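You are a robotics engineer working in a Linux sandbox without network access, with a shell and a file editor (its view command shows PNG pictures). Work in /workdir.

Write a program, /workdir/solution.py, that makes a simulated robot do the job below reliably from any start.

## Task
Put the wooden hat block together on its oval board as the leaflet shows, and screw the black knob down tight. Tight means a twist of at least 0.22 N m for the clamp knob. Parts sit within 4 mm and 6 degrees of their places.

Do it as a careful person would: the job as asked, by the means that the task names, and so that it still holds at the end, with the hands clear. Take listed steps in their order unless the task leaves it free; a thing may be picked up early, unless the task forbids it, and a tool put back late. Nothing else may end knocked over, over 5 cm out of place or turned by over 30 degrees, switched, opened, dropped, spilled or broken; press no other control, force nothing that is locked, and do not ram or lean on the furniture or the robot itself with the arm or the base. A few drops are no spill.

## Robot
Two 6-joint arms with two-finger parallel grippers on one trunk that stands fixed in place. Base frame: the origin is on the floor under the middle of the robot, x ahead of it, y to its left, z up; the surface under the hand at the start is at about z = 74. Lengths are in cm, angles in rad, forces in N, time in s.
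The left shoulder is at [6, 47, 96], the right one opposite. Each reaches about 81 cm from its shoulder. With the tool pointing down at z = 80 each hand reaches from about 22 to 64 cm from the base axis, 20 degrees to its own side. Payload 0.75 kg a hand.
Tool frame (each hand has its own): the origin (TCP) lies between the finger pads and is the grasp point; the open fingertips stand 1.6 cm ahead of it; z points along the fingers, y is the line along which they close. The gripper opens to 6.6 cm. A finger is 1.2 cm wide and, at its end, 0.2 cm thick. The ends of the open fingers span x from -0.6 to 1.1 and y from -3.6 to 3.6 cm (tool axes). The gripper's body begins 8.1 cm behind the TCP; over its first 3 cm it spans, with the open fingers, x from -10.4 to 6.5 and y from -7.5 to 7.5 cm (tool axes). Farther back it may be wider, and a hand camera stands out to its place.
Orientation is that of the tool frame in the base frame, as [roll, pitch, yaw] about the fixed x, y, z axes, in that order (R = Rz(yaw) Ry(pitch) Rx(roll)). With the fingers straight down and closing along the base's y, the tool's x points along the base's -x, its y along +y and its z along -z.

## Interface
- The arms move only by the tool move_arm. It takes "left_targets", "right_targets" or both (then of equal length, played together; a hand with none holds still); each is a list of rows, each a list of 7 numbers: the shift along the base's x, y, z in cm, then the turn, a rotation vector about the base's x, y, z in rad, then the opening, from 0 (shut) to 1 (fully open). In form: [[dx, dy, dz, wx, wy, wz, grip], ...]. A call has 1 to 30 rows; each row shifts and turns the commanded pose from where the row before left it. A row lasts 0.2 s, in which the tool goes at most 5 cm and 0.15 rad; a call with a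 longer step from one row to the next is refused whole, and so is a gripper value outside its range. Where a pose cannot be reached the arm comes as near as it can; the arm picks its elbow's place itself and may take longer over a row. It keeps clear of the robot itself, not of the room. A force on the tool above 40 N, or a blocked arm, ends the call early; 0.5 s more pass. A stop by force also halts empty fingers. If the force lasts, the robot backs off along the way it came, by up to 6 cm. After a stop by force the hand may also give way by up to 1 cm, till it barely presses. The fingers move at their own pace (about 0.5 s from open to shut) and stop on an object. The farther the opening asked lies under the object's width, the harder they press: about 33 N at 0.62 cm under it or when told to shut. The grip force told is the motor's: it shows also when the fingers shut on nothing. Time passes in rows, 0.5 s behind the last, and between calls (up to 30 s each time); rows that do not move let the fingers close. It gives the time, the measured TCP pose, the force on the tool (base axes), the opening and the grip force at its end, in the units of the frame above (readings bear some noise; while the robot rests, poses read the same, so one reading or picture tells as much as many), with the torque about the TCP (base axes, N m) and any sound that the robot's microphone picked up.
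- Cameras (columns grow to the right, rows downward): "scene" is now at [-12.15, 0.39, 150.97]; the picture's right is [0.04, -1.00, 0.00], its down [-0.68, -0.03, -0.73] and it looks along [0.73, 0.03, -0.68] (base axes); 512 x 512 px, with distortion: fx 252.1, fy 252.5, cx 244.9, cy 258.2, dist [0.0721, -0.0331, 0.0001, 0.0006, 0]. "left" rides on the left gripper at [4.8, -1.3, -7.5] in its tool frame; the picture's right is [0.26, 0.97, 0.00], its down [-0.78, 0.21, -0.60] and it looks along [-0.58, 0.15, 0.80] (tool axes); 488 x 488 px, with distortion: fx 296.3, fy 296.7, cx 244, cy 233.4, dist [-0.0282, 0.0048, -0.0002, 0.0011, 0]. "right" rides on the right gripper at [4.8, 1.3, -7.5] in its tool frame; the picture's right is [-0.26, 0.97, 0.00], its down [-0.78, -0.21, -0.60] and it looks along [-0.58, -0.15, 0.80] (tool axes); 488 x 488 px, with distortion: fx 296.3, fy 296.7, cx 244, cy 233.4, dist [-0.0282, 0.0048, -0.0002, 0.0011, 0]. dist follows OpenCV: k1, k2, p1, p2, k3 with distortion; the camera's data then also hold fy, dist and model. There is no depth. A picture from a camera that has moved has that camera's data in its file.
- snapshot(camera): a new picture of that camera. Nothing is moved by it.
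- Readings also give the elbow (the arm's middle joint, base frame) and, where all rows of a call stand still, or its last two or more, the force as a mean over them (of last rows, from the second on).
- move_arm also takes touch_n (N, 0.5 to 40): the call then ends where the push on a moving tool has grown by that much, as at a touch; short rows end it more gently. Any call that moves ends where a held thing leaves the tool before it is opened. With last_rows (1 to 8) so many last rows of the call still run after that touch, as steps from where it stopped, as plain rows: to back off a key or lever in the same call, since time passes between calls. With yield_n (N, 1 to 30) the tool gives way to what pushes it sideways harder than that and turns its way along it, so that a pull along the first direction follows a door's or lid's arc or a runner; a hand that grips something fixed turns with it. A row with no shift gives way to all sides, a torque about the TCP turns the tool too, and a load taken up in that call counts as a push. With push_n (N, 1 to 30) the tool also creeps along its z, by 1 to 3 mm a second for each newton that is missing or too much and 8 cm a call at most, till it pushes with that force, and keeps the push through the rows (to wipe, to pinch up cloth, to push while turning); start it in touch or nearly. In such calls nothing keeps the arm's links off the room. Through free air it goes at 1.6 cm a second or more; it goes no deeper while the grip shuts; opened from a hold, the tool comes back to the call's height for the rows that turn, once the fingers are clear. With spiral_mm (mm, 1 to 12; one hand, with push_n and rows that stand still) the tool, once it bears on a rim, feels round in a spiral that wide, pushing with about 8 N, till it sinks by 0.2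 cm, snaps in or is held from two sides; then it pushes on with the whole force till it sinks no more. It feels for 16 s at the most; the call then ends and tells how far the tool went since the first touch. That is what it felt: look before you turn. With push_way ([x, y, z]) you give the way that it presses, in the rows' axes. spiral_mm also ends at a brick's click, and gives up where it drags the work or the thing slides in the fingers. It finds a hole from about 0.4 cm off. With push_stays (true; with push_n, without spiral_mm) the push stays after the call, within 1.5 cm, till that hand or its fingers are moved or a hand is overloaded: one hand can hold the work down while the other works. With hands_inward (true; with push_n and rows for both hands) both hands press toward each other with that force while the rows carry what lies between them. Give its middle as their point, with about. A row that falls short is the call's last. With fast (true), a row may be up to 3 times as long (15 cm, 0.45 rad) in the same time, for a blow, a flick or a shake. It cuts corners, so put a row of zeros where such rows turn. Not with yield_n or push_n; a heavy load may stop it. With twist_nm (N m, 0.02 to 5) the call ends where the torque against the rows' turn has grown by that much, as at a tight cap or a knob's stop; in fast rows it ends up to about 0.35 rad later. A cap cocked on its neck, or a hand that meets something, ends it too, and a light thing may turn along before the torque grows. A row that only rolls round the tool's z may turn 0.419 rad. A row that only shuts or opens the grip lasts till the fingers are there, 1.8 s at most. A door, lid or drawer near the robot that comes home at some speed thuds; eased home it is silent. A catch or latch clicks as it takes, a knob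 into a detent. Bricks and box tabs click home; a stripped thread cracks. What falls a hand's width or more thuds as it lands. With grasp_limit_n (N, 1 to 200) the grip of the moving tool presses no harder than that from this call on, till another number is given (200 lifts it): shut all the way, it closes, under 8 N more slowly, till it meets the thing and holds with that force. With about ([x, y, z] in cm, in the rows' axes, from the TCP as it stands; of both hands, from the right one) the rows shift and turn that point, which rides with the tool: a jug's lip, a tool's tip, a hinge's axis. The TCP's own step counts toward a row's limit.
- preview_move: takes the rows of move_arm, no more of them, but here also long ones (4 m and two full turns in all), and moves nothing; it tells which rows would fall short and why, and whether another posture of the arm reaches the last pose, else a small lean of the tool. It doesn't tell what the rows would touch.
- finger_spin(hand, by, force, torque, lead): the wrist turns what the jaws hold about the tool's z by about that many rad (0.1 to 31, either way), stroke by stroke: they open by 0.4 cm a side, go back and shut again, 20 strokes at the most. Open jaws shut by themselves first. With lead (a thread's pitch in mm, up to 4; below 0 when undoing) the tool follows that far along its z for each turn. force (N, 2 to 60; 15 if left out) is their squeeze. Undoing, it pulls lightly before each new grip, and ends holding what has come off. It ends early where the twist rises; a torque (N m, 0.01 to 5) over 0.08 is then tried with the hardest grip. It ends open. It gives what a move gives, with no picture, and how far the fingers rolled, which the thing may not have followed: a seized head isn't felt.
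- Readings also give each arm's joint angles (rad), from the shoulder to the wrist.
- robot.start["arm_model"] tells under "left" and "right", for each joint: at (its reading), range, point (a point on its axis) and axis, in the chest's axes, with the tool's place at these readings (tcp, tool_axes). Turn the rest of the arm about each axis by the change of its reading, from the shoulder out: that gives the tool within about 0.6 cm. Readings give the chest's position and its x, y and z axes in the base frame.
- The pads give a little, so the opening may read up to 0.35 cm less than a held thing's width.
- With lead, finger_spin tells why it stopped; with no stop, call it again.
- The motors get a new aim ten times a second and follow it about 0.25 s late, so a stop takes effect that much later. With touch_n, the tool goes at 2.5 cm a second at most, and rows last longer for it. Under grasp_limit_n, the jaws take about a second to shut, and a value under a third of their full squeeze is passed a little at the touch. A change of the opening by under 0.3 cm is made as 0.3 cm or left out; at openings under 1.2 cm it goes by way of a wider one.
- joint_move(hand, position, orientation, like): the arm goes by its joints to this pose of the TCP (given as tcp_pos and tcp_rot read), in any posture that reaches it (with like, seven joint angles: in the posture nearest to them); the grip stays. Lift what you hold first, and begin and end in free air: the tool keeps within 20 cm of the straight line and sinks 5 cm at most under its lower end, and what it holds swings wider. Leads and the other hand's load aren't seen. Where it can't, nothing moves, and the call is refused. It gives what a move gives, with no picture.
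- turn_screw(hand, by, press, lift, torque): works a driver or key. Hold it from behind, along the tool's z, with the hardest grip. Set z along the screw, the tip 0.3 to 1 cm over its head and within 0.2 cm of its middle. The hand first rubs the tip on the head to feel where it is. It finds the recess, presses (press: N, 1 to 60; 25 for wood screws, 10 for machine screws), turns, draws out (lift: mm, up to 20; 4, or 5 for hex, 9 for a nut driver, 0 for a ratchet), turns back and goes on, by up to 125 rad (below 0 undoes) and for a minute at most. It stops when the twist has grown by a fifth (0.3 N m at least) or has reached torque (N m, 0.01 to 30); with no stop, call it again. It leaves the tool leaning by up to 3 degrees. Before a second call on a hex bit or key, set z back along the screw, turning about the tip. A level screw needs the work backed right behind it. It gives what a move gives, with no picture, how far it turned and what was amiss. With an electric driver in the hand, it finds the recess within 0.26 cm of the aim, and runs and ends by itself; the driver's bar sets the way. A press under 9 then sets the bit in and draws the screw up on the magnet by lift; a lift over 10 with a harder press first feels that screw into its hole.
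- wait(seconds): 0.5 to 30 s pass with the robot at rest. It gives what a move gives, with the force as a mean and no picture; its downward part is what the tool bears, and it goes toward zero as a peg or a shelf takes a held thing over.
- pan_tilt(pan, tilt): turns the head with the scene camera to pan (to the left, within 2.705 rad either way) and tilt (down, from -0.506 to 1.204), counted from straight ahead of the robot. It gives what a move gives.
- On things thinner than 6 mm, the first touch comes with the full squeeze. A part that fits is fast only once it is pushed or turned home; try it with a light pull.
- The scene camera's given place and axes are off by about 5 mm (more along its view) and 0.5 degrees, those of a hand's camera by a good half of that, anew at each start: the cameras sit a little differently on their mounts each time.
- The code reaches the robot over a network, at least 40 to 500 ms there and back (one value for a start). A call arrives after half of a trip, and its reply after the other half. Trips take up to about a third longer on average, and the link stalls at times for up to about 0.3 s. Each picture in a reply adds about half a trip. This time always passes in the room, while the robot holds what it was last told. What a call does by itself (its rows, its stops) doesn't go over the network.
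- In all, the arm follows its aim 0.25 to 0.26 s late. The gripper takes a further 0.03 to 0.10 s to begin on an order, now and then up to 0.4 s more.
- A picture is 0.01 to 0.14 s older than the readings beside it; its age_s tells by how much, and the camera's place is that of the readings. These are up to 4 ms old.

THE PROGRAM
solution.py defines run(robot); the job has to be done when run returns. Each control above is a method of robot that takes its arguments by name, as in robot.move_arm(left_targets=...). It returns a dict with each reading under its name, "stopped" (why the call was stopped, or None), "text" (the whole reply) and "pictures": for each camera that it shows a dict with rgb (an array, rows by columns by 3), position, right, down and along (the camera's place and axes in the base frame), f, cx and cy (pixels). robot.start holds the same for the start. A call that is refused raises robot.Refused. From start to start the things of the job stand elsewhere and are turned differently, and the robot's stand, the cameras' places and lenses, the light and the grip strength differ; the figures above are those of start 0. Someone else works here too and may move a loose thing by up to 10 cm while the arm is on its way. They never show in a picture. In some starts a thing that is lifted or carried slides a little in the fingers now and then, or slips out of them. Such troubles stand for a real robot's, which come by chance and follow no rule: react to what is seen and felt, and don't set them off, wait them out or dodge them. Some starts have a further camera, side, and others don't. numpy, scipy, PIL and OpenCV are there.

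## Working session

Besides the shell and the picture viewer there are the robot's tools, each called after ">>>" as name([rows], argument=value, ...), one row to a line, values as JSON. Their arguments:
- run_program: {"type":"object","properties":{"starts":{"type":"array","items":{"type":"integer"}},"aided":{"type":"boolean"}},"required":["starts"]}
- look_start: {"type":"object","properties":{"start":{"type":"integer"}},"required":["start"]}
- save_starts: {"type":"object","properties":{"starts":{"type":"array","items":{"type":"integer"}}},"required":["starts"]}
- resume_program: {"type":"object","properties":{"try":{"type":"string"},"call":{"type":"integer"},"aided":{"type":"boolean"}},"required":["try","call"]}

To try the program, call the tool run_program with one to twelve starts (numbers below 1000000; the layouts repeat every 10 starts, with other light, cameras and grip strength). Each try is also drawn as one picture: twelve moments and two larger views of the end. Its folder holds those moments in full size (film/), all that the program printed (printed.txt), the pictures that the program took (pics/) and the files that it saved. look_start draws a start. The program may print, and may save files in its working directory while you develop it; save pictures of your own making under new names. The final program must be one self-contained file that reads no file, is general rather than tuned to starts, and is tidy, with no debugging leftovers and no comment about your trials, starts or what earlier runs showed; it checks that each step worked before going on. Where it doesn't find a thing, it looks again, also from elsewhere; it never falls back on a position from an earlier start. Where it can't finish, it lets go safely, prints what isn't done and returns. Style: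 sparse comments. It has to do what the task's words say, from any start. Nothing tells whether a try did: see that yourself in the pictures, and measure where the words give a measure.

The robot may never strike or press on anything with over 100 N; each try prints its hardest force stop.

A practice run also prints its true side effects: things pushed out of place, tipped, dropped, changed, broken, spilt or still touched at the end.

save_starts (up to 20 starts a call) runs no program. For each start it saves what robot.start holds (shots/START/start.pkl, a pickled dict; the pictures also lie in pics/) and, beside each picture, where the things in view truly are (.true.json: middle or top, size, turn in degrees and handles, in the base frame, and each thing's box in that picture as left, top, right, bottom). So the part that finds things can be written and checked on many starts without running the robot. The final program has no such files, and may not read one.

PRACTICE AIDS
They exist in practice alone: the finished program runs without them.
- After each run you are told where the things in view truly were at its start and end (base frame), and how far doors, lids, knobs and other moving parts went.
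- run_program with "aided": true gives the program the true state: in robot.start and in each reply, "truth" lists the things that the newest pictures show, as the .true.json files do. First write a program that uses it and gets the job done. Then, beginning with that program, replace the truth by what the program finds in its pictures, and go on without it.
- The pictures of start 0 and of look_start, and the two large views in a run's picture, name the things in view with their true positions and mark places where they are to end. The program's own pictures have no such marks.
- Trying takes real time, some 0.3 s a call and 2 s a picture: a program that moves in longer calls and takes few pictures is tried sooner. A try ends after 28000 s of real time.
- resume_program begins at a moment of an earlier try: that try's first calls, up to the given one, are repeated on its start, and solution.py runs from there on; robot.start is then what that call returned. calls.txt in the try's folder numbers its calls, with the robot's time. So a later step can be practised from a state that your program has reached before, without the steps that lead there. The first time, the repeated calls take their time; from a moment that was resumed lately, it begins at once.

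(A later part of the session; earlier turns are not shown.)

```bash
cd /workdir/dev; cat src/1_base.py
```

```text
"""Puts the wooden hat block together on its oval board and screws the clamp knob tight.

Lengths are in cm, angles in rad, and poses are 4 x 4 matrices in the base frame.
"""
import collections
import contextlib
import copy
import itertools

import cv2
import numpy as np
from scipy.spatial import ConvexHull
from scipy.spatial.transform import Rotation

TABLE = 74.0
UP = np.array([0.0, 0.0, 1.0])
HANDS = ("left", "right")


class Trouble(Exception):
    """A step did not work; the job looks again and takes it up afresh."""


# ---------------------------------------------------------------- geometry

def rot(w):
    return cv2.Rodrigues(np.asarray(w, float))[0]


def about(axis, angle):
    """Rotations about the base's x (0), y (1) or z (2), for one angle or many."""
    angle = np.asarray(angle, float)
    R = np.zeros(angle.shape + (3, 3))
    i, j = (axis + 1) % 3, (axis + 2) % 3
    R[..., axis, axis] = 1
    R[..., i, i] = R[..., j, j] = np.cos(angle)
    R[..., j, i], R[..., i, j] = np.sin(angle), -np.sin(angle)
    return R


def frame(R=np.eye(3), p=(0, 0, 0)):
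    R, p = np.asarray(R, float), np.asarray(p, float)
    T = np.zeros(np.broadcast_shapes(R.shape[:-2], p.shape[:-1]) + (4, 4))
    T[..., :3, :3], T[..., :3, 3], T[..., 3, 3] = R, p, 1
    return T


def shifted(T, d):
    return frame(T[..., :3, :3], T[..., :3, 3] + d)


def inv(T):
    return frame(T[:3, :3].T, -T[:3, :3].T @ T[:3, 3])


def apply(T, P):
    if T.ndim == 2:
        return np.asarray(P) @ T[:3, :3].T + T[:3, 3]
    return P @ T[:, :3, :3].swapaxes(1, 2) + T[:, None, :3, 3]


def nudge(T, d):
    return frame(rot(d[3:]) @ T[..., :3, :3], T[..., :3, 3] + d[:3])


def gap(A, B):
    return np.r_[A[:3, 3] - B[:3, 3], Rotation.from_matrix(A[:3, :3] @ B[:3, :3].T).as_rotvec()]


def norm(v):
    return np.linalg.norm(v, axis=-1)


def unit(v):
    return v / (norm(v)[..., None] + 1e-12)


def ramp(v, zero, one):
    return np.clip((v - zero) / (one - zero), 0, 1)


def levelled(shape, T):
    """The pose that a shape takes on the bare table, from one in which it leans."""
    axis = T[:3, np.abs(T[2, :3]).argmax()]
    axis = axis * np.sign(axis[2])
    R = rot(unit(np.cross(axis, UP)) * np.arccos(min(axis[2], 1))) @ T[:3, :3]
    return frame(R, (*T[:2, 3], TABLE - (shape.A @ R[2]).min()))


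def level(xy, z):
    return np.c_[np.asarray(xy, float), np.full(len(xy), z)]


def oval(a, b, t):
    return np.c_[a * np.cos(t), b * np.sin(t)]


def circle(r, at=(0, 0), n=16):
    return oval(r, r, np.arange(n) * 2 * np.pi / n) + at


def rectangle(x, y):
    return np.array([(x, y), (-x, y), (-x, -y), (x, -y)])


def grid(lo, hi, step):
    axes = [np.linspace(a, b, int(np.ceil((b - a) / step)) + 1) for a, b in zip(lo, hi)]
    return np.stack(np.meshgrid(*axes), -1).reshape(-1, len(lo))


def disc(at, radius, step):
    xy = grid((-radius, -radius), (radius, radius), step)
    return xy[norm(xy) <= radius] + at[:2]


# ---------------------------------------------------------------- the things of the job

PLAIN, HOLE, STEEL = range(3)


class Shape:
    """Edges to match against pictures, and convex solids that hide and obstruct."""

    def __init__(self):
        self.edges, self.solids, self.outlines = [], [], {}

    def add_edges(self, A, B, n1, n2, tag):
        crease = (np.sum(n1 * n2, 1) < 0.85) | (tag == HOLE)
        self.edges.append(np.c_[A, B, n1, n2, crease, np.full(len(A), tag)])

    def solid(self, V):
        hull = ConvexHull(V)
        planes = hull.equations[np.unique(hull.equations.round(4), axis=0, return_index=True)[1]]
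        mid = (V.min(0) + V.max(0)) / 2
        self.solids.append((planes, V[hull.vertices], mid, norm(V - mid).max()))
        return hull

    def convex(self, *rings, tag=PLAIN):
        V = np.vstack(rings)
        hull = self.solid(V)
        face, corner = np.nonzero(hull.neighbors > np.arange(len(hull.neighbors))[:, None])
        A, B = (V[hull.simplices[face, (corner + k) % 3]] for k in (1, 2))
        n1, n2 = hull.equations[face, :3], hull.equations[hull.neighbors[face, corner], :3]
        keep = np.sum(n1 * n2, 1) < 1 - 1e-7
        self.add_edges(A[keep], B[keep], n1[keep], n2[keep], tag)
        return self

    def prism(self, xy, height):
        after = np.roll(xy, -1, 0)
        side = unit(np.cross(level(after - xy, 0), UP))
        up = np.tile(UP, (len(xy), 1))
        self.add_edges(level(xy, 0), level(after, 0), side, -up, PLAIN)
        self.add_edges(level(xy, height), level(after, height), side, up, PLAIN)
        self.add_edges(level(xy, 0), level(xy, height), side, np.roll(side, 1, 0), PLAIN)
        return self

    def hole(self, at, radius, z):
        A, up = level(circle(radius, at, 24), z), np.tile(UP, (24, 1))
        self.add_edges(A, np.roll(A, -1, 0), up, up, HOLE)
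        return self

    def done(self):
        E = np.vstack(self.edges)
        cuts = np.ceil(norm(E[:, 3:6] - E[:, :3]) + 1e-6).astype(int)
        step = (np.arange(cuts.sum()) - np.repeat(np.cumsum(cuts) - cuts, cuts))[:, None]
        E = np.repeat(E, cuts, 0)
        piece = (E[:, 3:6] - E[:, :3]) / np.repeat(cuts, cuts)[:, None]
        self.A, self.B = E[:, :3] + piece * step, E[:, :3] + piece * (step + 1)
        self.n1, self.n2, self.crease, self.tag = E[:, 6:9], E[:, 9:12], E[:, 12] > 0, E[:, 13].astype(int)
        cells = np.floor(self.A / 0.9)
        self.skin = self.A[np.unique(cells, axis=0, return_index=True)[1]]
        self.height = self.A[:, 2].max()
        self.core = UP * self.A[self.tag == PLAIN, 2].max() / 2
        return self


FEET, BOARD_TOP, PIN_TOP, ROD_TOP = 0.2, 1.6, 3.2, 13.3
LONG_PIN, SHORT_PIN = (5.93, 8.721), (10.684, 4.024)
BRIMS = {"long": dict(outer=(14.07, 12.645), inner=(9.411, 7.962), spans=(0.88, 0.875), middle=-np.pi / 2,
                      origin=(0, -8.8), holes=((5.92, -0.043), (-5.92, -0.043))),
         "short": dict(outer=(14.052, 12.539), inner=(9.31, 7.861), spans=(0.677, 0.673), middle=0.0,
                       origin=(10.65, 0), holes=((0.031, 4.024), (0.031, -4.024)))}


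def board_shape():
    xy = oval(15.2, 13.7, np.arange(96) * np.pi / 48)
    shape = Shape().prism(xy, BOARD_TOP)
    shape.solid(np.r_[level(xy[::2], 0), level(xy[::2], BOARD_TOP)])
    for at in np.r_[rectangle(*LONG_PIN), rectangle(*SHORT_PIN)]:
        shape.convex(level(circle(0.375, at), BOARD_TOP), level(circle(0.375, at), PIN_TOP - 0.22),
                     level(circle(0.26, at), PIN_TOP), tag=STEEL)
    return shape.convex(level(circle(0.385), BOARD_TOP), level(circle(0.375), ROD_TOP - 0.08),
                        level(circle(0.29), ROD_TOP), tag=STEEL)


def brim_shape(outer, inner, spans, middle, origin, holes):
    out, within = (oval(*axes, middle + np.linspace(-s, s, 33)) - origin for axes, s in zip((outer, inner), spans))
    shape = Shape().prism(np.r_[out, within[::-1]], 2.2)
    for i in range(0, 32, 4):
        xy = np.r_[out[i:i + 5:2], within[i:i + 5:4]]
        shape.solid(np.r_[level(xy, 0), level(xy, 2.2)])
    for at in holes:
        shape.hole(at, 0.453, 2.2)
    return shape


def side_shape():
    rings = []
    for z, inset in [(0, 0)] + [(6.594 + 2.606 * np.sin(u), 2.345 * (1 - np.cos(u)))
                                for u in np.linspace(0, np.pi / 2, 8)]:
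        a, b = np.array([9.143, 7.589]) - inset - 0.0142 * z
        t = np.arcsin(2.366 / b)
        rings.append(level(oval(a, b, np.linspace(t - np.pi, -t, 25)) + (0, 5.05), z))
    return Shape().convex(*rings)


def end_shape():
    rings = [level([(-2.684, 2.396), (-2.684, -2.396)], z) for z in (0, 8.4)]
    for z, inset in [(0, 0)] + [(6.488 + 2.712 * np.sin(u), 2.096 * (1 - np.cos(u)))
                                for u in np.linspace(0, 0.7825, 4)]:
        a, b = np.array([9.21, 7.691]) - inset - 0.0243 * z
        t = np.arcsin(2.396 / b)
        rings.append(level(oval(a, b, np.linspace(-t, t, 7)) - (6.5, 0), z))
    return Shape().convex(*rings)


def centre_shape():
    return Shape().convex(level(rectangle(3.39, 2.0), 0), level(rectangle(3.79, 2.4), 1.4),
                          level(rectangle(3.8, 2.4), 8.4)).hole((0, 0), 0.477, 8.4)


def bar_shape():
    xy = oval(1, 1, (np.arange(40) + 0.5) * np.pi / 20)
    xy = np.sign(xy) * np.sqrt(np.abs(xy))
    rings = [level(xy * (6.63 - inset, 2.358 - inset), z) for z, inset in ((0, 0.05), (1.33, 0), (1.81, 0.13))]
    return Shape().convex(*rings, level(xy * (3.0, 1.06), 2.0)).hole((0, 0), 0.478, 2.0)


def knob_shape():
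    shape = Shape().convex(level(circle(1.81, n=24), 0.76), level(circle(1.81, n=24), 1.87),
                           level(circle(1.69, n=24), 2.0)).hole((0, 0), 0.426, 2.0)
    return shape.convex(level(circle(0.8), 0), level(circle(0.8), 0.76), tag=STEEL)


def leaflet_shape():
    return Shape().convex(level(rectangle(21, 9.65), 0), level(rectangle(21, 0.1) + (0, 4.5), 26.5))


def hat_shape():
    shape = Shape().convex(level(circle(14), 0), level(circle(14), 2))
    return shape.convex(level(circle(9.5), 2), level(circle(8.5), 9), level(circle(6), 11.5))


def finger_ring(sign, z, x0, x1, thickness):
    return [(x, sign * y, z) for x in (x0, x1) for y in ((1.6 - z) * 0.097, thickness)]


FINGER = ((1.6, -0.12, 0.88, 0.16), (-3.5, -1.94, 1.9, 2.38), (-4.6, -2.4, 3.0, 2.8), (-5.8, -2.7, 3.2, 3.0),
          (-8.1, -2.2, 2.4, 3.0))
PINCH = np.array([0.38, 0.0, 1.5])


def finger_shape(sign):
    shape = Shape().convex(*(finger_ring(sign, *ring) for ring in FINGER[:2]))
    shape.solid(np.vstack([finger_ring(sign, *ring) for ring in FINGER[1:]]))
    return shape


SHAPES = {kind: shape.done() for kind, shape in dict(
    board=board_shape(), long=brim_shape(**BRIMS["long"]), short=brim_shape(**BRIMS["short"]), side=side_shape(),
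    end=end_shape(), centre=centre_shape(), bar=bar_shape(), knob=knob_shape(), leaflet=leaflet_shape(),
    hat=hat_shape(), finger=finger_shape(1), thumb=finger_shape(-1)).items()}

# The leaflet's order, with each kind's place on the board; a pair's second place is half a turn on.
SEATS = dict(long=(0, -8.678, BOARD_TOP), short=(10.653, 0, BOARD_TOP), side=(0, -5.15, BOARD_TOP),
             end=(6.53, 0, BOARD_TOP), centre=(0, 0, BOARD_TOP), bar=(0, 0, 10.0), knob=(0, 0, 12.0))
PAIRS = ("long", "short", "side", "end")
HEAVY = ("side", "end", "centre")
PARTS = [f"{kind} {i}" for kind in SEATS for i in range(1, 3 if kind in PAIRS else 2)]
TITLES = dict(long="long brim piece", short="short brim piece", side="crown side piece", end="crown end piece",
              centre="centre block", bar="crease bar", knob="clamp knob")


def kind_of(name):
    return name.split()[0]


def title(name):
    return TITLES[kind_of(name)]


def seats_of(kind):
    count = 12 if kind == "knob" else 2
    return frame(about(2, np.arange(count) * 2 * np.pi / count)) @ frame(p=SEATS[kind])


# ---------------------------------------------------------------- the arm's kinematics

SHOULDERS = {"left": np.array([6.0, 47.0, 96.0]), "right": np.array([6.0, -47.0, 96.0])}
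DECK = np.array([21.5, 0.0, 81.5])  # the front edge of the robot's deck, with the room that it keeps from it
UPPER_ARM, FOREARM, WRIST = np.array([5.955, 0.0, 30.0]), 30.0, 19.975
CRANK = np.arctan2(UPPER_ARM[0], UPPER_ARM[2])
DOWN, OPEN = about(1, np.pi), 6.6
PARKED = {hand: frame(about(2, 0.2 * side) @ DOWN, (27, 56 * side, 108)) for hand, side in zip(HANDS, (1, -1))}


def forward(hand, q):
    """The tool's pose at these joint angles, and its motion per joint."""
    point, R, axes, points = SHOULDERS[hand], np.eye(3), [], []
    links = (UP * 0, UPPER_ARM, UP * FOREARM, UP * 0, UP * 0, UP * WRIST)
    for angle, axis, link in zip(q, (2, 1, 1, 2, 1, 2), links):
        axes.append(R[:, axis])
        points.append(point)
        R = R @ about(axis, angle)
        point = point + R @ link
    return frame(R, point), np.c_[np.cross(axes, point - np.array(points)), axes].T


def backward(hand, T):
    """Joint angles for one tool pose or many; out of reach the elbow comes out straight."""
    w = T[..., :3, 3] - T[..., :3, 2] * WRIST - SHOULDERS[hand]
    upper = norm(UPPER_ARM)
    bend = np.arccos(np.clip((np.sum(w * w, -1) - upper ** 2 - FOREARM ** 2) / (2 * upper * FOREARM), -1, 1))
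    pan = np.arctan2(w[..., 1], w[..., 0])
    pitch = np.arctan2(norm(w[..., :2]), w[..., 2]) - np.arctan2(FOREARM * np.sin(bend), upper + FOREARM * np.cos(bend))
    M = (about(2, pan) @ about(1, pitch + bend)).swapaxes(-1, -2) @ T[..., :3, :3]
    return np.stack([pan, pitch - CRANK, bend + CRANK, np.arctan2(M[..., 1, 2], M[..., 0, 2]),
                     np.arccos(np.clip(M[..., 2, 2], -1, 1)), np.arctan2(M[..., 2, 1], -M[..., 2, 0])], -1)


def strain(q, spare=1.0):
    """How awkward a posture is; infinite near a joint's end, a straight elbow or a straight wrist."""
    _, pitch, elbow, twist, wrist, roll = np.moveaxis(q, -1, 0)
    bend = elbow - CRANK
    fit = ((bend > 0.16 + 0.18 * spare) & (bend < 2.65) & (pitch < 1.2 - 0.04 * spare) & (pitch > -1.3)
           & (np.abs(twist) < 2.2 - 0.4 * spare) & (wrist > 0.2 + 0.15 * spare) & (wrist < 2.17 - 0.1 * spare)
           & (np.abs(roll) < 3.03 - 0.15 * spare))
    cost = ramp(bend, 0.7, 0.3) ** 2 + ramp(wrist, 0.7, 0.3) ** 2 + 0.3 * ramp(np.abs(roll), 2.3, 2.9)
    return np.where(fit, cost + 0.2 * twist ** 2, np.inf)
```

```bash
cd /workdir/dev; cat src/3_motion.py
```

```text
# ---------------------------------------------------------------- room to move

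class Terrain:
    """Height map of what stands on the table, grown sideways by every margin up to 7 cm."""

    CELL, CORNER, SIZE = 0.25, np.array([-5.0, -100.0]), np.array([460, 800])

    def __init__(self, things):
        top = np.full(self.SIZE, TABLE, np.float32)
        for shape, T in things:
            for planes, V, _, _ in shape.solids:
                cells = self.cells(apply(T, V))
                (i0, j0), (i1, j1) = cells.min(0), cells.max(0) + 1
                xy = np.stack(np.mgrid[i0:i1, j0:j1], -1) * self.CELL + self.CORNER
                n = planes[:, :3] @ T[:3, :3].T
                room = n @ T[:3, 3] - planes[:, 3] - xy @ n[:, :2].T
                z = (room[..., n[:, 2] > 0.2] / n[n[:, 2] > 0.2, 2]).min(-1)
                steep = (n[:, 2] > 1e-3) & (n[:, 2] <= 0.2)
                z = np.minimum(z, ((room[..., steep] + 0.05) / n[steep, 2]).min(-1, initial=np.inf))
                within = np.all(room - z[..., None] * n[:, 2] > -0.08, -1)
                top[i0:i1, j0:j1] = np.maximum(top[i0:i1, j0:j1], np.where(within, z, TABLE))
        top[:self.cells(DECK)[0]] = DECK[2]
        for shoulder in SHOULDERS.values():
            cv2.circle(top, tuple(map(int, self.cells(shoulder)[::-1])), int(8 / self.CELL), 98.0, -1)
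        grown = [top]
        for k in range(28):
            kernel = cv2.getStructuringElement((cv2.MORPH_RECT, cv2.MORPH_CROSS)[k % 2], (3, 3))
            grown.append(cv2.dilate(grown[-1], kernel))
        self.grown = np.array(grown)

    def cells(self, P):
        return np.clip(np.round((P[..., :2] - self.CORNER) / self.CELL).astype(int), 0, self.SIZE - 1)

    def height(self, P, margin=0.0):
        cells = self.cells(P)
        k = np.minimum(np.round(np.divide(margin, self.CELL)).astype(int), len(self.grown) - 1)
        return self.grown[k, cells[..., 0], cells[..., 1]]

    def sunk(self, P):
        """The share of a thing's lower points that lie within something else."""
        P = P[P[:, 2] < P[:, 2].min() + 1]
        return np.mean(self.height(P) > P[:, 2] + 0.6)

    def shortfall(self, P, margins, wider=0.0):
        """By how much each set of points has to rise to keep its margins."""
        return (self.height(P, margins + wider) + margins - P[..., 2]).max(-1)

    def bear(self, shape, R, xy):
        """The poses that a shape tips into when it is laid down so turned, with its core over these spots."""
        P, R = np.float32(shape.skin[::len(shape.skin) // 60 + 1] - shape.core), np.float32(R)
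        for step in (*np.geomspace(0.25, 0.03, 9), 0):
            W = P @ R.swapaxes(1, 2)
            depth = self.height(0.93 * W[..., :2] + xy[:, None]) - W[..., 2]
            load = np.exp((depth - depth.max(1, keepdims=True)) / 0.25)
            lever = np.einsum("nm,nmk->nk", load / load.sum(1, keepdims=True), W)
            torque = np.cross(lever, UP)
            R = np.float32(Rotation.from_rotvec(step * torque / norm(torque).clip(2)[:, None]).as_matrix()) @ R
        return frame(R, np.c_[xy, depth.max(1)] - R @ shape.core)


def hand_points(opening):
    """Points of the fingers and the hand in the tool frame, each with the margin that it has to keep."""
    rings, points = np.array(FINGER)[::-1], []
    for z in np.r_[1.6:-4:-0.7, -4.6:-8.2:-1.1]:
        x0, x1, thickness = (np.interp(z, rings[:, 0], rings[:, k]) for k in (1, 2, 3))
        inner = (1.6 - z) * 0.097
        xy = grid((x0, inner), (x1, thickness), 0.9)
        xy = xy[np.isin(xy[:, 0], (x0, x1)) | np.isin(xy[:, 1], (inner, thickness))] + (0, opening / 2)
        points += [level(level(xy * (1, s), z), 0.15 + 0.06 * (1.6 - z)) for s in (1, -1)]
    for lo, hi in (((-2.7, -7.5, -11), (3.2, 7.5, -8.1)), ((-10.4, -2.5, -14), (-4, 2.5, -8.1)),
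                   ((3.5, -3, -11), (6.5, 3, -7.2))):
        points.append(level(grid(lo, hi, 2.2), 1.25))
    points.append(level([(0, 0, -14), (0, 0, -17), (0, 0, -20), (0, 0, -22)], 4.5))
    points = np.vstack(points)
    return points[:, :3], points[:, 3]


def headroom(terrain, hand, T, opening, wider=0.0):
    """By how much the hand and forearm at these poses have to rise to be clear."""
    points, margins = hand_points(opening)
    pan, pitch, elbow = backward(hand, T)[:, :3].T
    forearm = (about(2, pan) @ about(1, pitch + elbow))[:, None, :, 2]
    wrist = apply(T, -UP[None] * WRIST)
    P = np.concatenate([apply(T, points), wrist - forearm * np.array([5, 10, 15, 20])[:, None]], 1)
    return terrain.shortfall(P, np.r_[margins, [4.0] * 4], wider)


def sweeps(start, goal):
    """Ways from one tool pose to another that keep a load level: either way round, straight or bowed."""
    change, line = goal[:3, :3] @ start[:3, :3].T, goal[:3, 3] - start[:3, 3]
    yaw = np.arctan2(change[1, 0] - change[0, 1], change[0, 0] + change[1, 1])
    tilt = Rotation.from_matrix(about(2, -yaw) @ change).as_rotvec()
    for turn in (yaw, yaw - np.copysign(2 * np.pi, yaw)):
        for bow in (0, 7, -7, 14, -14, 24, -24):
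            t = np.linspace(0, 1, int(max(norm(line) + 2 * abs(bow), 15 * (abs(turn) + norm(tilt))) / 1.5) + 3)[:, None]
            R = about(2, turn * t[:, 0]) @ Rotation.from_rotvec(t * tilt).as_matrix() @ start[:3, :3]
            yield frame(R, start[:3, 3] + t * line + bow * np.sin(np.pi * t) * unit(np.cross(line, UP)))


def strides(T):
    """The length of each step along poses, with turns counted at 22 cm a rad."""
    turn = Rotation.from_matrix(T[1:, :3, :3] @ T[:-1, :3, :3].swapaxes(1, 2)).magnitude()
    return np.maximum(norm(np.diff(T[:, :3, 3], axis=0)), 22 * turn) + 1e-6


class Arm:
    """Drives one arm. Its aim is in joint readings; the command leads the aim by friction and a learnt lag."""

    FRICTION = np.array([0.003, 0.013, 0.004, 0.003, 0.004, 0.003])
    SAG = np.array([0, -0.015, -0.012, 0, 0.004, 0])
    BACK_OFF = np.array([0.022, 0.07, 0.042, 0.04, 0.049, 0.042])
    APPROACH = np.array([0.5, 1, 1, 0.78, 0.58, 0.42, 0.3, 0.21, 0.14, 0.08, 0.035, 0, 0])[:, None]

    def __init__(self, job, hand):
        self.job, self.hand, self.load, self.span, self.in_step, self.halted = job, hand, None, 0, False, False
        self.opening, self.lag, self.sense = OPEN, self.SAG, np.zeros(6)
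        self.command = frame(DOWN, np.add(job.robot.start[hand + "_tcp_pos"], 0.3 * UP))
        self.aim = backward(hand, self.command)

    @property
    def q(self):
        return self.job.belief.joints[self.hand]

    @property
    def width(self):
        return self.job.reply[self.hand + "_grip_width"]

    @property
    def holds(self):
        return self.width > self.span - 1.0

    def pose(self, q=None):
        return self.job.belief.posed(self.hand, self.q if q is None else q).pose(self.hand)

    def solve(self, T):
        return self.job.belief.solve(self.hand, T)

    def learn(self, share):
        self.lag = np.clip(self.lag + share * (self.aim - self.q), -0.06, 0.06)

    def play(self, path, halting=False, **options):
        """Runs through joint readings, a row each. Gives the reason if the robot stopped early."""
        calls, effort = [[]], 0
        for q in path:
            # Hoisting a load far out reads as a large force, unless it is done in short calls.
            hoisting = self.load and q[1] > 0.7 and q[1] - self.aim[1] < -0.004 and kind_of(self.load) in HEAVY
            self.sense = np.clip(self.sense + (q - self.aim) / 0.003, -1, 1)
            goal = forward(self.hand, q + self.lag + self.FRICTION * self.sense)[0]
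            step = gap(goal, self.command)
            n = int(np.ceil(max(norm(step[:3]) / (0.8 if self.halted else 4.8), norm(step[3:]) / 0.145, 1)))
            for _ in range(n):
                effort += 1 if halting or hoisting else 0
                if len(calls[-1]) == 30 or effort > 2:
                    calls, effort = calls + [[]], min(effort, 1)
                calls[-1].append([*map(float, step / n), float(np.clip(self.opening / OPEN, 0, 1))])
            self.command, self.aim, self.halted = goal, q, False
        for rows in calls:
            reply = self.job.call("move_arm", **{self.hand + "_targets": rows}, **options)
            stop = reply["stopped"] or ("a row fell short" if "short by" in reply["text"] else None)
            if stop:
                self.resync()
            if self.load and not self.holds:
                raise Trouble(f"the {title(self.load)} left the fingers")
            if stop:
                return stop

    def resync(self):
        """After a stop the robot's command is its measured pose."""
        self.aim, self.sense, self.command = self.q, np.zeros(6), forward(self.hand, self.q)[0]
        self.in_step, self.halted = False, True

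    def restate(self):
        """Sets the robot's command exactly to the one reckoned here."""
        with contextlib.suppress(self.job.robot.Refused):
            self.job.call("joint_move", hand=self.hand, position=self.command[:3, 3].tolist(),
                          orientation=Rotation.from_matrix(self.command[:3, :3]).as_euler("xyz").tolist(),
                          like=self.job.reply[self.hand + "_joint angles"])
        self.in_step = True

    def paced(self, T, speed):
        """Joint readings along poses at so many cm a row, easing in and out, and slower at full stretch."""
        q = self.solve(T)
        along = np.r_[0, np.cumsum(strides(T) * (1 + speed * ramp(q[1:, 2] - CRANK, 0.6, 0.4)))]
        rows = int(np.ceil(along[-1] / speed)) + 1
        weights = np.minimum(np.minimum(np.arange(rows) + 1, rows - np.arange(rows)), 2)
        at = np.cumsum(weights) / weights.sum() * along[-1]
        return list(np.stack([np.interp(at, along, joint) for joint in q.T], 1))

    def line(self, start, goal):
        step = gap(goal, start)
        return np.array([nudge(start, step * t) for t in np.linspace(0, 1, 12)])

    def reaches(self, T):
        return np.isfinite(strain(self.solve(np.array(T)), 0)).all()

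    def check_reach(self, T):
        if not self.reaches(T):
            raise Trouble(f"the {self.hand} arm does not reach")

    def straight(self, goals, speed):
        poses, path = [self.pose(self.aim), *np.reshape(goals, (-1, 4, 4))], []
        for start, goal in zip(poses, poses[1:]):
            path += self.paced(self.line(start, goal), speed) + [self.solve(goal)]
        return path

    def glide(self, goals, speed=1.0, **options):
        """Goes straight to a pose, or through several."""
        self.check_reach(goals)
        return self.play(self.straight(goals, speed), **options)

    def wrist(self, T):
        return T[..., :3, 3] - T[..., :3, 2] * WRIST - SHOULDERS[self.hand] - self.job.belief.offsets[self.hand][6:9]

    def drawn_in(self, T, reach=57.8):
        """Poses shifted toward the shoulder till the wrist is within this reach."""
        wrist = self.wrist(T)
        excess = (norm(wrist[..., :2]) - np.sqrt(np.maximum(reach ** 2 - wrist[..., 2] ** 2, 1))).clip(0)
        return shifted(T, -unit(wrist * (1, 1, 0)) * excess[..., None])

    def rise(self, height, speed=1.5):
        """Goes up by this much from any posture, and makes up for the weight of a load."""
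        self.aim = self.q
        goal = self.drawn_in(shifted(self.pose(), height * UP), np.clip(norm(self.wrist(self.pose())), 59.3, 59.9))
        for _ in range(4):
            if not self.play(self.straight(goal, speed)):
                if goal[2, 3] - self.pose()[2, 3] < 0.7:
                    break
                self.learn(0.8)

    def need(self, terrain, poses):
        """By how much each pose on a way has to rise for the hand and its load to pass."""
        need = headroom(terrain, self.hand, poses, max(self.width, self.opening), 1.25) + 1.3
        if self.load:
            skin = apply(poses @ self.job.belief.local[self.load], SHAPES[kind_of(self.load)].skin)
            need = np.maximum(need, terrain.shortfall(skin, np.zeros(skin.shape[1]), 1.75) + 2.0)
        return need

    def way_to(self, goal):
        """The lowest clear way to a pose, apart from its first and last climb; a load climbs only where it must."""
        job, start, best = self.job, self.pose(self.aim), (np.inf, None)
        terrain = job.terrain(self.load)
        by_joints = np.array([self.pose(q) for q in np.linspace(self.aim, self.solve(goal), 40)])
        for poses in [*sweeps(start, goal), by_joints]:
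            if self.load:
                poses[:, 2, 3] = min(start[2, 3], goal[2, 3])
            poses = self.drawn_in(poses)
            along = np.r_[0, np.cumsum(strides(poses))]
            for _ in range(3):
                lift = (self.need(terrain, poses) - 1.2 * (np.abs(along[:, None] - along) - 2).clip(0)).max(1).clip(0)
                lifted = shifted(poses, lift[:, None] * UP)
                poses = self.drawn_in(lifted)
                if np.abs(poses - lifted).max() < 0.3:
                    break
            q = self.solve(poses)
            feasible = np.isfinite(strain(q, 0))
            if feasible[feasible.argmax():].all() and np.abs(np.diff(q, axis=0)).max() < 0.45:
                cost = strides(np.array([start, *poses, goal])).sum()
                if self.load:
                    carried = poses @ job.belief.local[self.load]
                    risk = (0.15 * (carried[:, 2, 3] - TABLE) + 20 * (1 - carried[:, 2, 2])
                            + 3 * ~job.on_table(carried[:, :2, 3], 3))
                    cost += risk[1:] @ strides(poses)
                if cost < best[0]:
                    best = cost, poses
        if best[1] is None:
            raise Trouble(f"the {self.hand} arm has no clear way")
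        return best[1]

    def travel(self, goal):
        """Goes by a clear way to a pose in free air, or to within a finger's breadth of it."""
        self.check_reach(shifted(goal, -1.5 * unit(self.wrist(goal))) if norm(self.wrist(goal)) > 60.1 else goal)
        goal = self.drawn_in(goal, 60.1)
        for pace in (1, 0.7, 0.5, 0.4):
            start, poses, path = self.pose(self.aim), self.way_to(goal), []
            if norm(poses[0, :3, 3] - start[:3, 3]) > 0.2:
                path += self.paced(self.line(start, poses[0]), 2.0 * pace)
            path += self.paced(poses, (3.6 if not self.load else 1.8 if kind_of(self.load) in HEAVY else 2.6) * pace)
            if norm(poses[-1, :3, 3] - goal[:3, 3]) > 0.2:
                path += [path[-1]] + self.paced(self.line(poses[-1], goal), 1.8 * pace)
            if not self.play(path + [self.solve(goal)], halting=pace < 1):
                return
        raise Trouble(f"the {self.hand} arm is held up on its way")

    def settle(self, goal, tolerance, tries=3):
        """Comes to a pose from just above, so that every joint's friction acts as in the descent to follow."""
        self.check_reach(goal)
        q = self.solve(goal)
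        way = np.where(self.solve(shifted(goal, -UP)) - q > -0.002, 1, -1)
        way[1] = 1
        for _ in range(tries):
            if self.play(q - way * self.BACK_OFF * self.APPROACH):
                continue
            miss = gap(goal, self.pose())
            if norm(miss[:2]) + 6 * abs(miss[5]) < tolerance and abs(miss[2]) < 0.3 and norm(miss[3:5]) < 0.02:
                break
            self.learn(0.8)

    def feel_about(self):
        """Lets the robot feel for a hole under the load; a touch ends it, so that the command is known again."""
        if not self.play([self.aim] * 2, push_n=6, spiral_mm=6, push_way=[0, 0, -1]):
            self.resync()
            self.glide(shifted(self.pose(), -2.5 * UP), 0.3, touch_n=1)

    def grip(self, opening):
        self.opening = opening
        self.play([self.aim] * 3)


# ---------------------------------------------------------------- ways to hold the parts

def pinches(kind):
    """Where a part can be pinched: point, closing direction, width and cost, in its own frame."""
    across = (0, 1, 0)
    if kind in BRIMS:
        brim = BRIMS[kind]
        a, b = np.mean([brim["outer"], brim["inner"]], 0)
        return [((*(oval(a, b, brim["middle"] + t)[0] - brim["origin"]), 1.05),
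                 unit(level(oval(b, a, brim["middle"] + t), 0)[0]), 4.7, 9 * t * t)
                for t in np.linspace(-0.5, 0.5, 11) * brim["spans"][0] / 0.88]
    if kind == "side":
        return [((x, 0.12 + 0.02 * x * x, 6.1), across, 5.15 - 0.045 * x * x, 0.3 * x * x) for x in (-2, -1, 0, 1, 2)]
    if kind == "end":
        return [((-0.3, 0, 7.3), across, 4.8, 1.0)] + [((-0.05, y, z), (1, 0, 0), 5.25, 0.4 * y * y + 1.5 * (z - 6.3))
                                                       for y in (0, -1.2, 1.2) for z in (6.3, 7.1)]
    if kind == "centre":
        return [((x, 0, 7.2), across, 4.8, 0.3 * x * x) for x in (-1.5, 0, 1.5)]
    if kind == "bar":
        return [((x, 0, 1.2), across, 4.7, 0.3 * x * x) for x in (-1.5, 0, 1.5)]
    return [((0, 0, 1.05), (np.cos(t), np.sin(t), 0), 3.6, 0) for t in np.arange(6) * np.pi / 6]


def fetching_pinches(kind):
    """Pinches good only for fetching a part: askew at the end of the arm's reach, or round its middle where it lies."""
    if kind not in ("end", "centre"):
        return []
    far, lying = range(35, 66, 5), range(50, 131, 10)
    return [((x, y, z) + along * np.cross(UP, axis), about(2, skew) @ axis, width / np.cos(skew),
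             4 + 30 * skew ** 2, leans)
            for (x, y, top), axis, width, _ in pinches(kind)[:2 if kind == "end" else 3]
            for along, z, leans in ((-1.2, top, far), (1.2, top, far), (0, 4.2, lying))
            for skew in (-0.33, -0.17, 0, 0.17, 0.33)]


def grasps_of(kind):
    """Tool poses in a part's frame, leaning about the closing direction; widths; costs; which may seat it."""
    poses, widths, costs, square = [], [], [], []
    plain = [(*pinch, range(0, 66, 5)) for pinch in pinches(kind)]
    for n, (point, axis, width, cost, leans) in enumerate(plain + fetching_pinches(kind)):
        for y in np.multiply.outer((1, -1), axis):
            R = np.c_[np.cross(UP, y), y, -UP] @ about(1, np.radians(np.union1d(np.negative(leans), leans)))
            unseen = np.sum((SHAPES[kind].core - point)[:2] * R[:, :2, 0], 1).clip(0)
            poses += list(frame(R, point - R @ PINCH))
            widths += [width] * len(R)
            costs += list(cost + 0.2 * unseen)
            square += [n < len(plain)] * len(R)
    return np.array(poses), np.array(widths), np.array(costs), np.array(square)


GRASPS = {kind: grasps_of(kind) for kind in SEATS}

# How far above its place a part comes free, and from how high it may be let go.
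ENTRY = dict(long=1.6, short=2.2, side=2.2, end=9.2, centre=11.7, bar=3.3, knob=1.65)
LET_GO = dict(long=0, short=0, side=0, end=2.8, centre=2.8, bar=0.5, knob=0)


def pointings(leans, azimuths=np.arange(24) * np.pi / 12):
    """Tool orientations with a level closing direction, leaning about it by these angles."""
    azimuth, lean = np.reshape(np.meshgrid(azimuths, leans), (2, -1))
    return about(2, azimuth) @ DOWN @ about(1, lean)


# Upper edges by which a lying part can be rolled, each with the direction from it along the part's top.
RIMS = dict(side=[((0, y, 0), UP) for y in (-2.54, 2.68)],
            centre=[((3.8 * x, y, 4.2), (-x, 0, 0)) for x in (1, -1) for y in (2.4, -2.4)])
# A fingertip's way from such an edge, back and down, a row each: it presses, flicks the part up, and leaves it.
FLICK = np.array([(-0.55, 1.8), (1.9, 2.1), (4.2, 2.9), (5.8, 3.2), (8.1, 2.2)])


def rate(belief, terrain, hand, T, openings, lift, let_go=0.0):
    """The cost of each tool pose and of the way up from it; the hand may stay higher by let_go to be clear."""
    cost = np.where((T[:, 2, 2] < -0.3) & (np.abs(T[:, 2, 1]) < 0.65), strain(belief.solve(hand, T)), np.inf)
    cost = np.maximum(cost, strain(belief.solve(hand, shifted(T, lift * UP)), 0.7))
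    openings, above = np.broadcast_to(np.round(np.minimum(openings, OPEN), 1), len(T)), np.zeros(len(T))
    for opening in np.unique(openings[np.isfinite(cost)]):
        k = np.isfinite(cost) & (openings == opening)
        need = np.array([headroom(terrain, hand, T[k], opening, wider) for wider in (0, 0.25, 0.75)])
        above[k] = need[0].clip(0)
        cost[k] += np.where(need[0] > let_go, np.inf, np.array([1.5, 0.7]) @ (need[1:] > above[k] + 0.1))
    lean = np.arccos(np.clip(-T[:, 2, 2], -1, 1))
    return cost + 2 * lean ** 2 + 3 * T[:, 2, 1] ** 2 + 0.8 * (-T[:, 2, 0]).clip(0) + 0.6 * above ** 2
```

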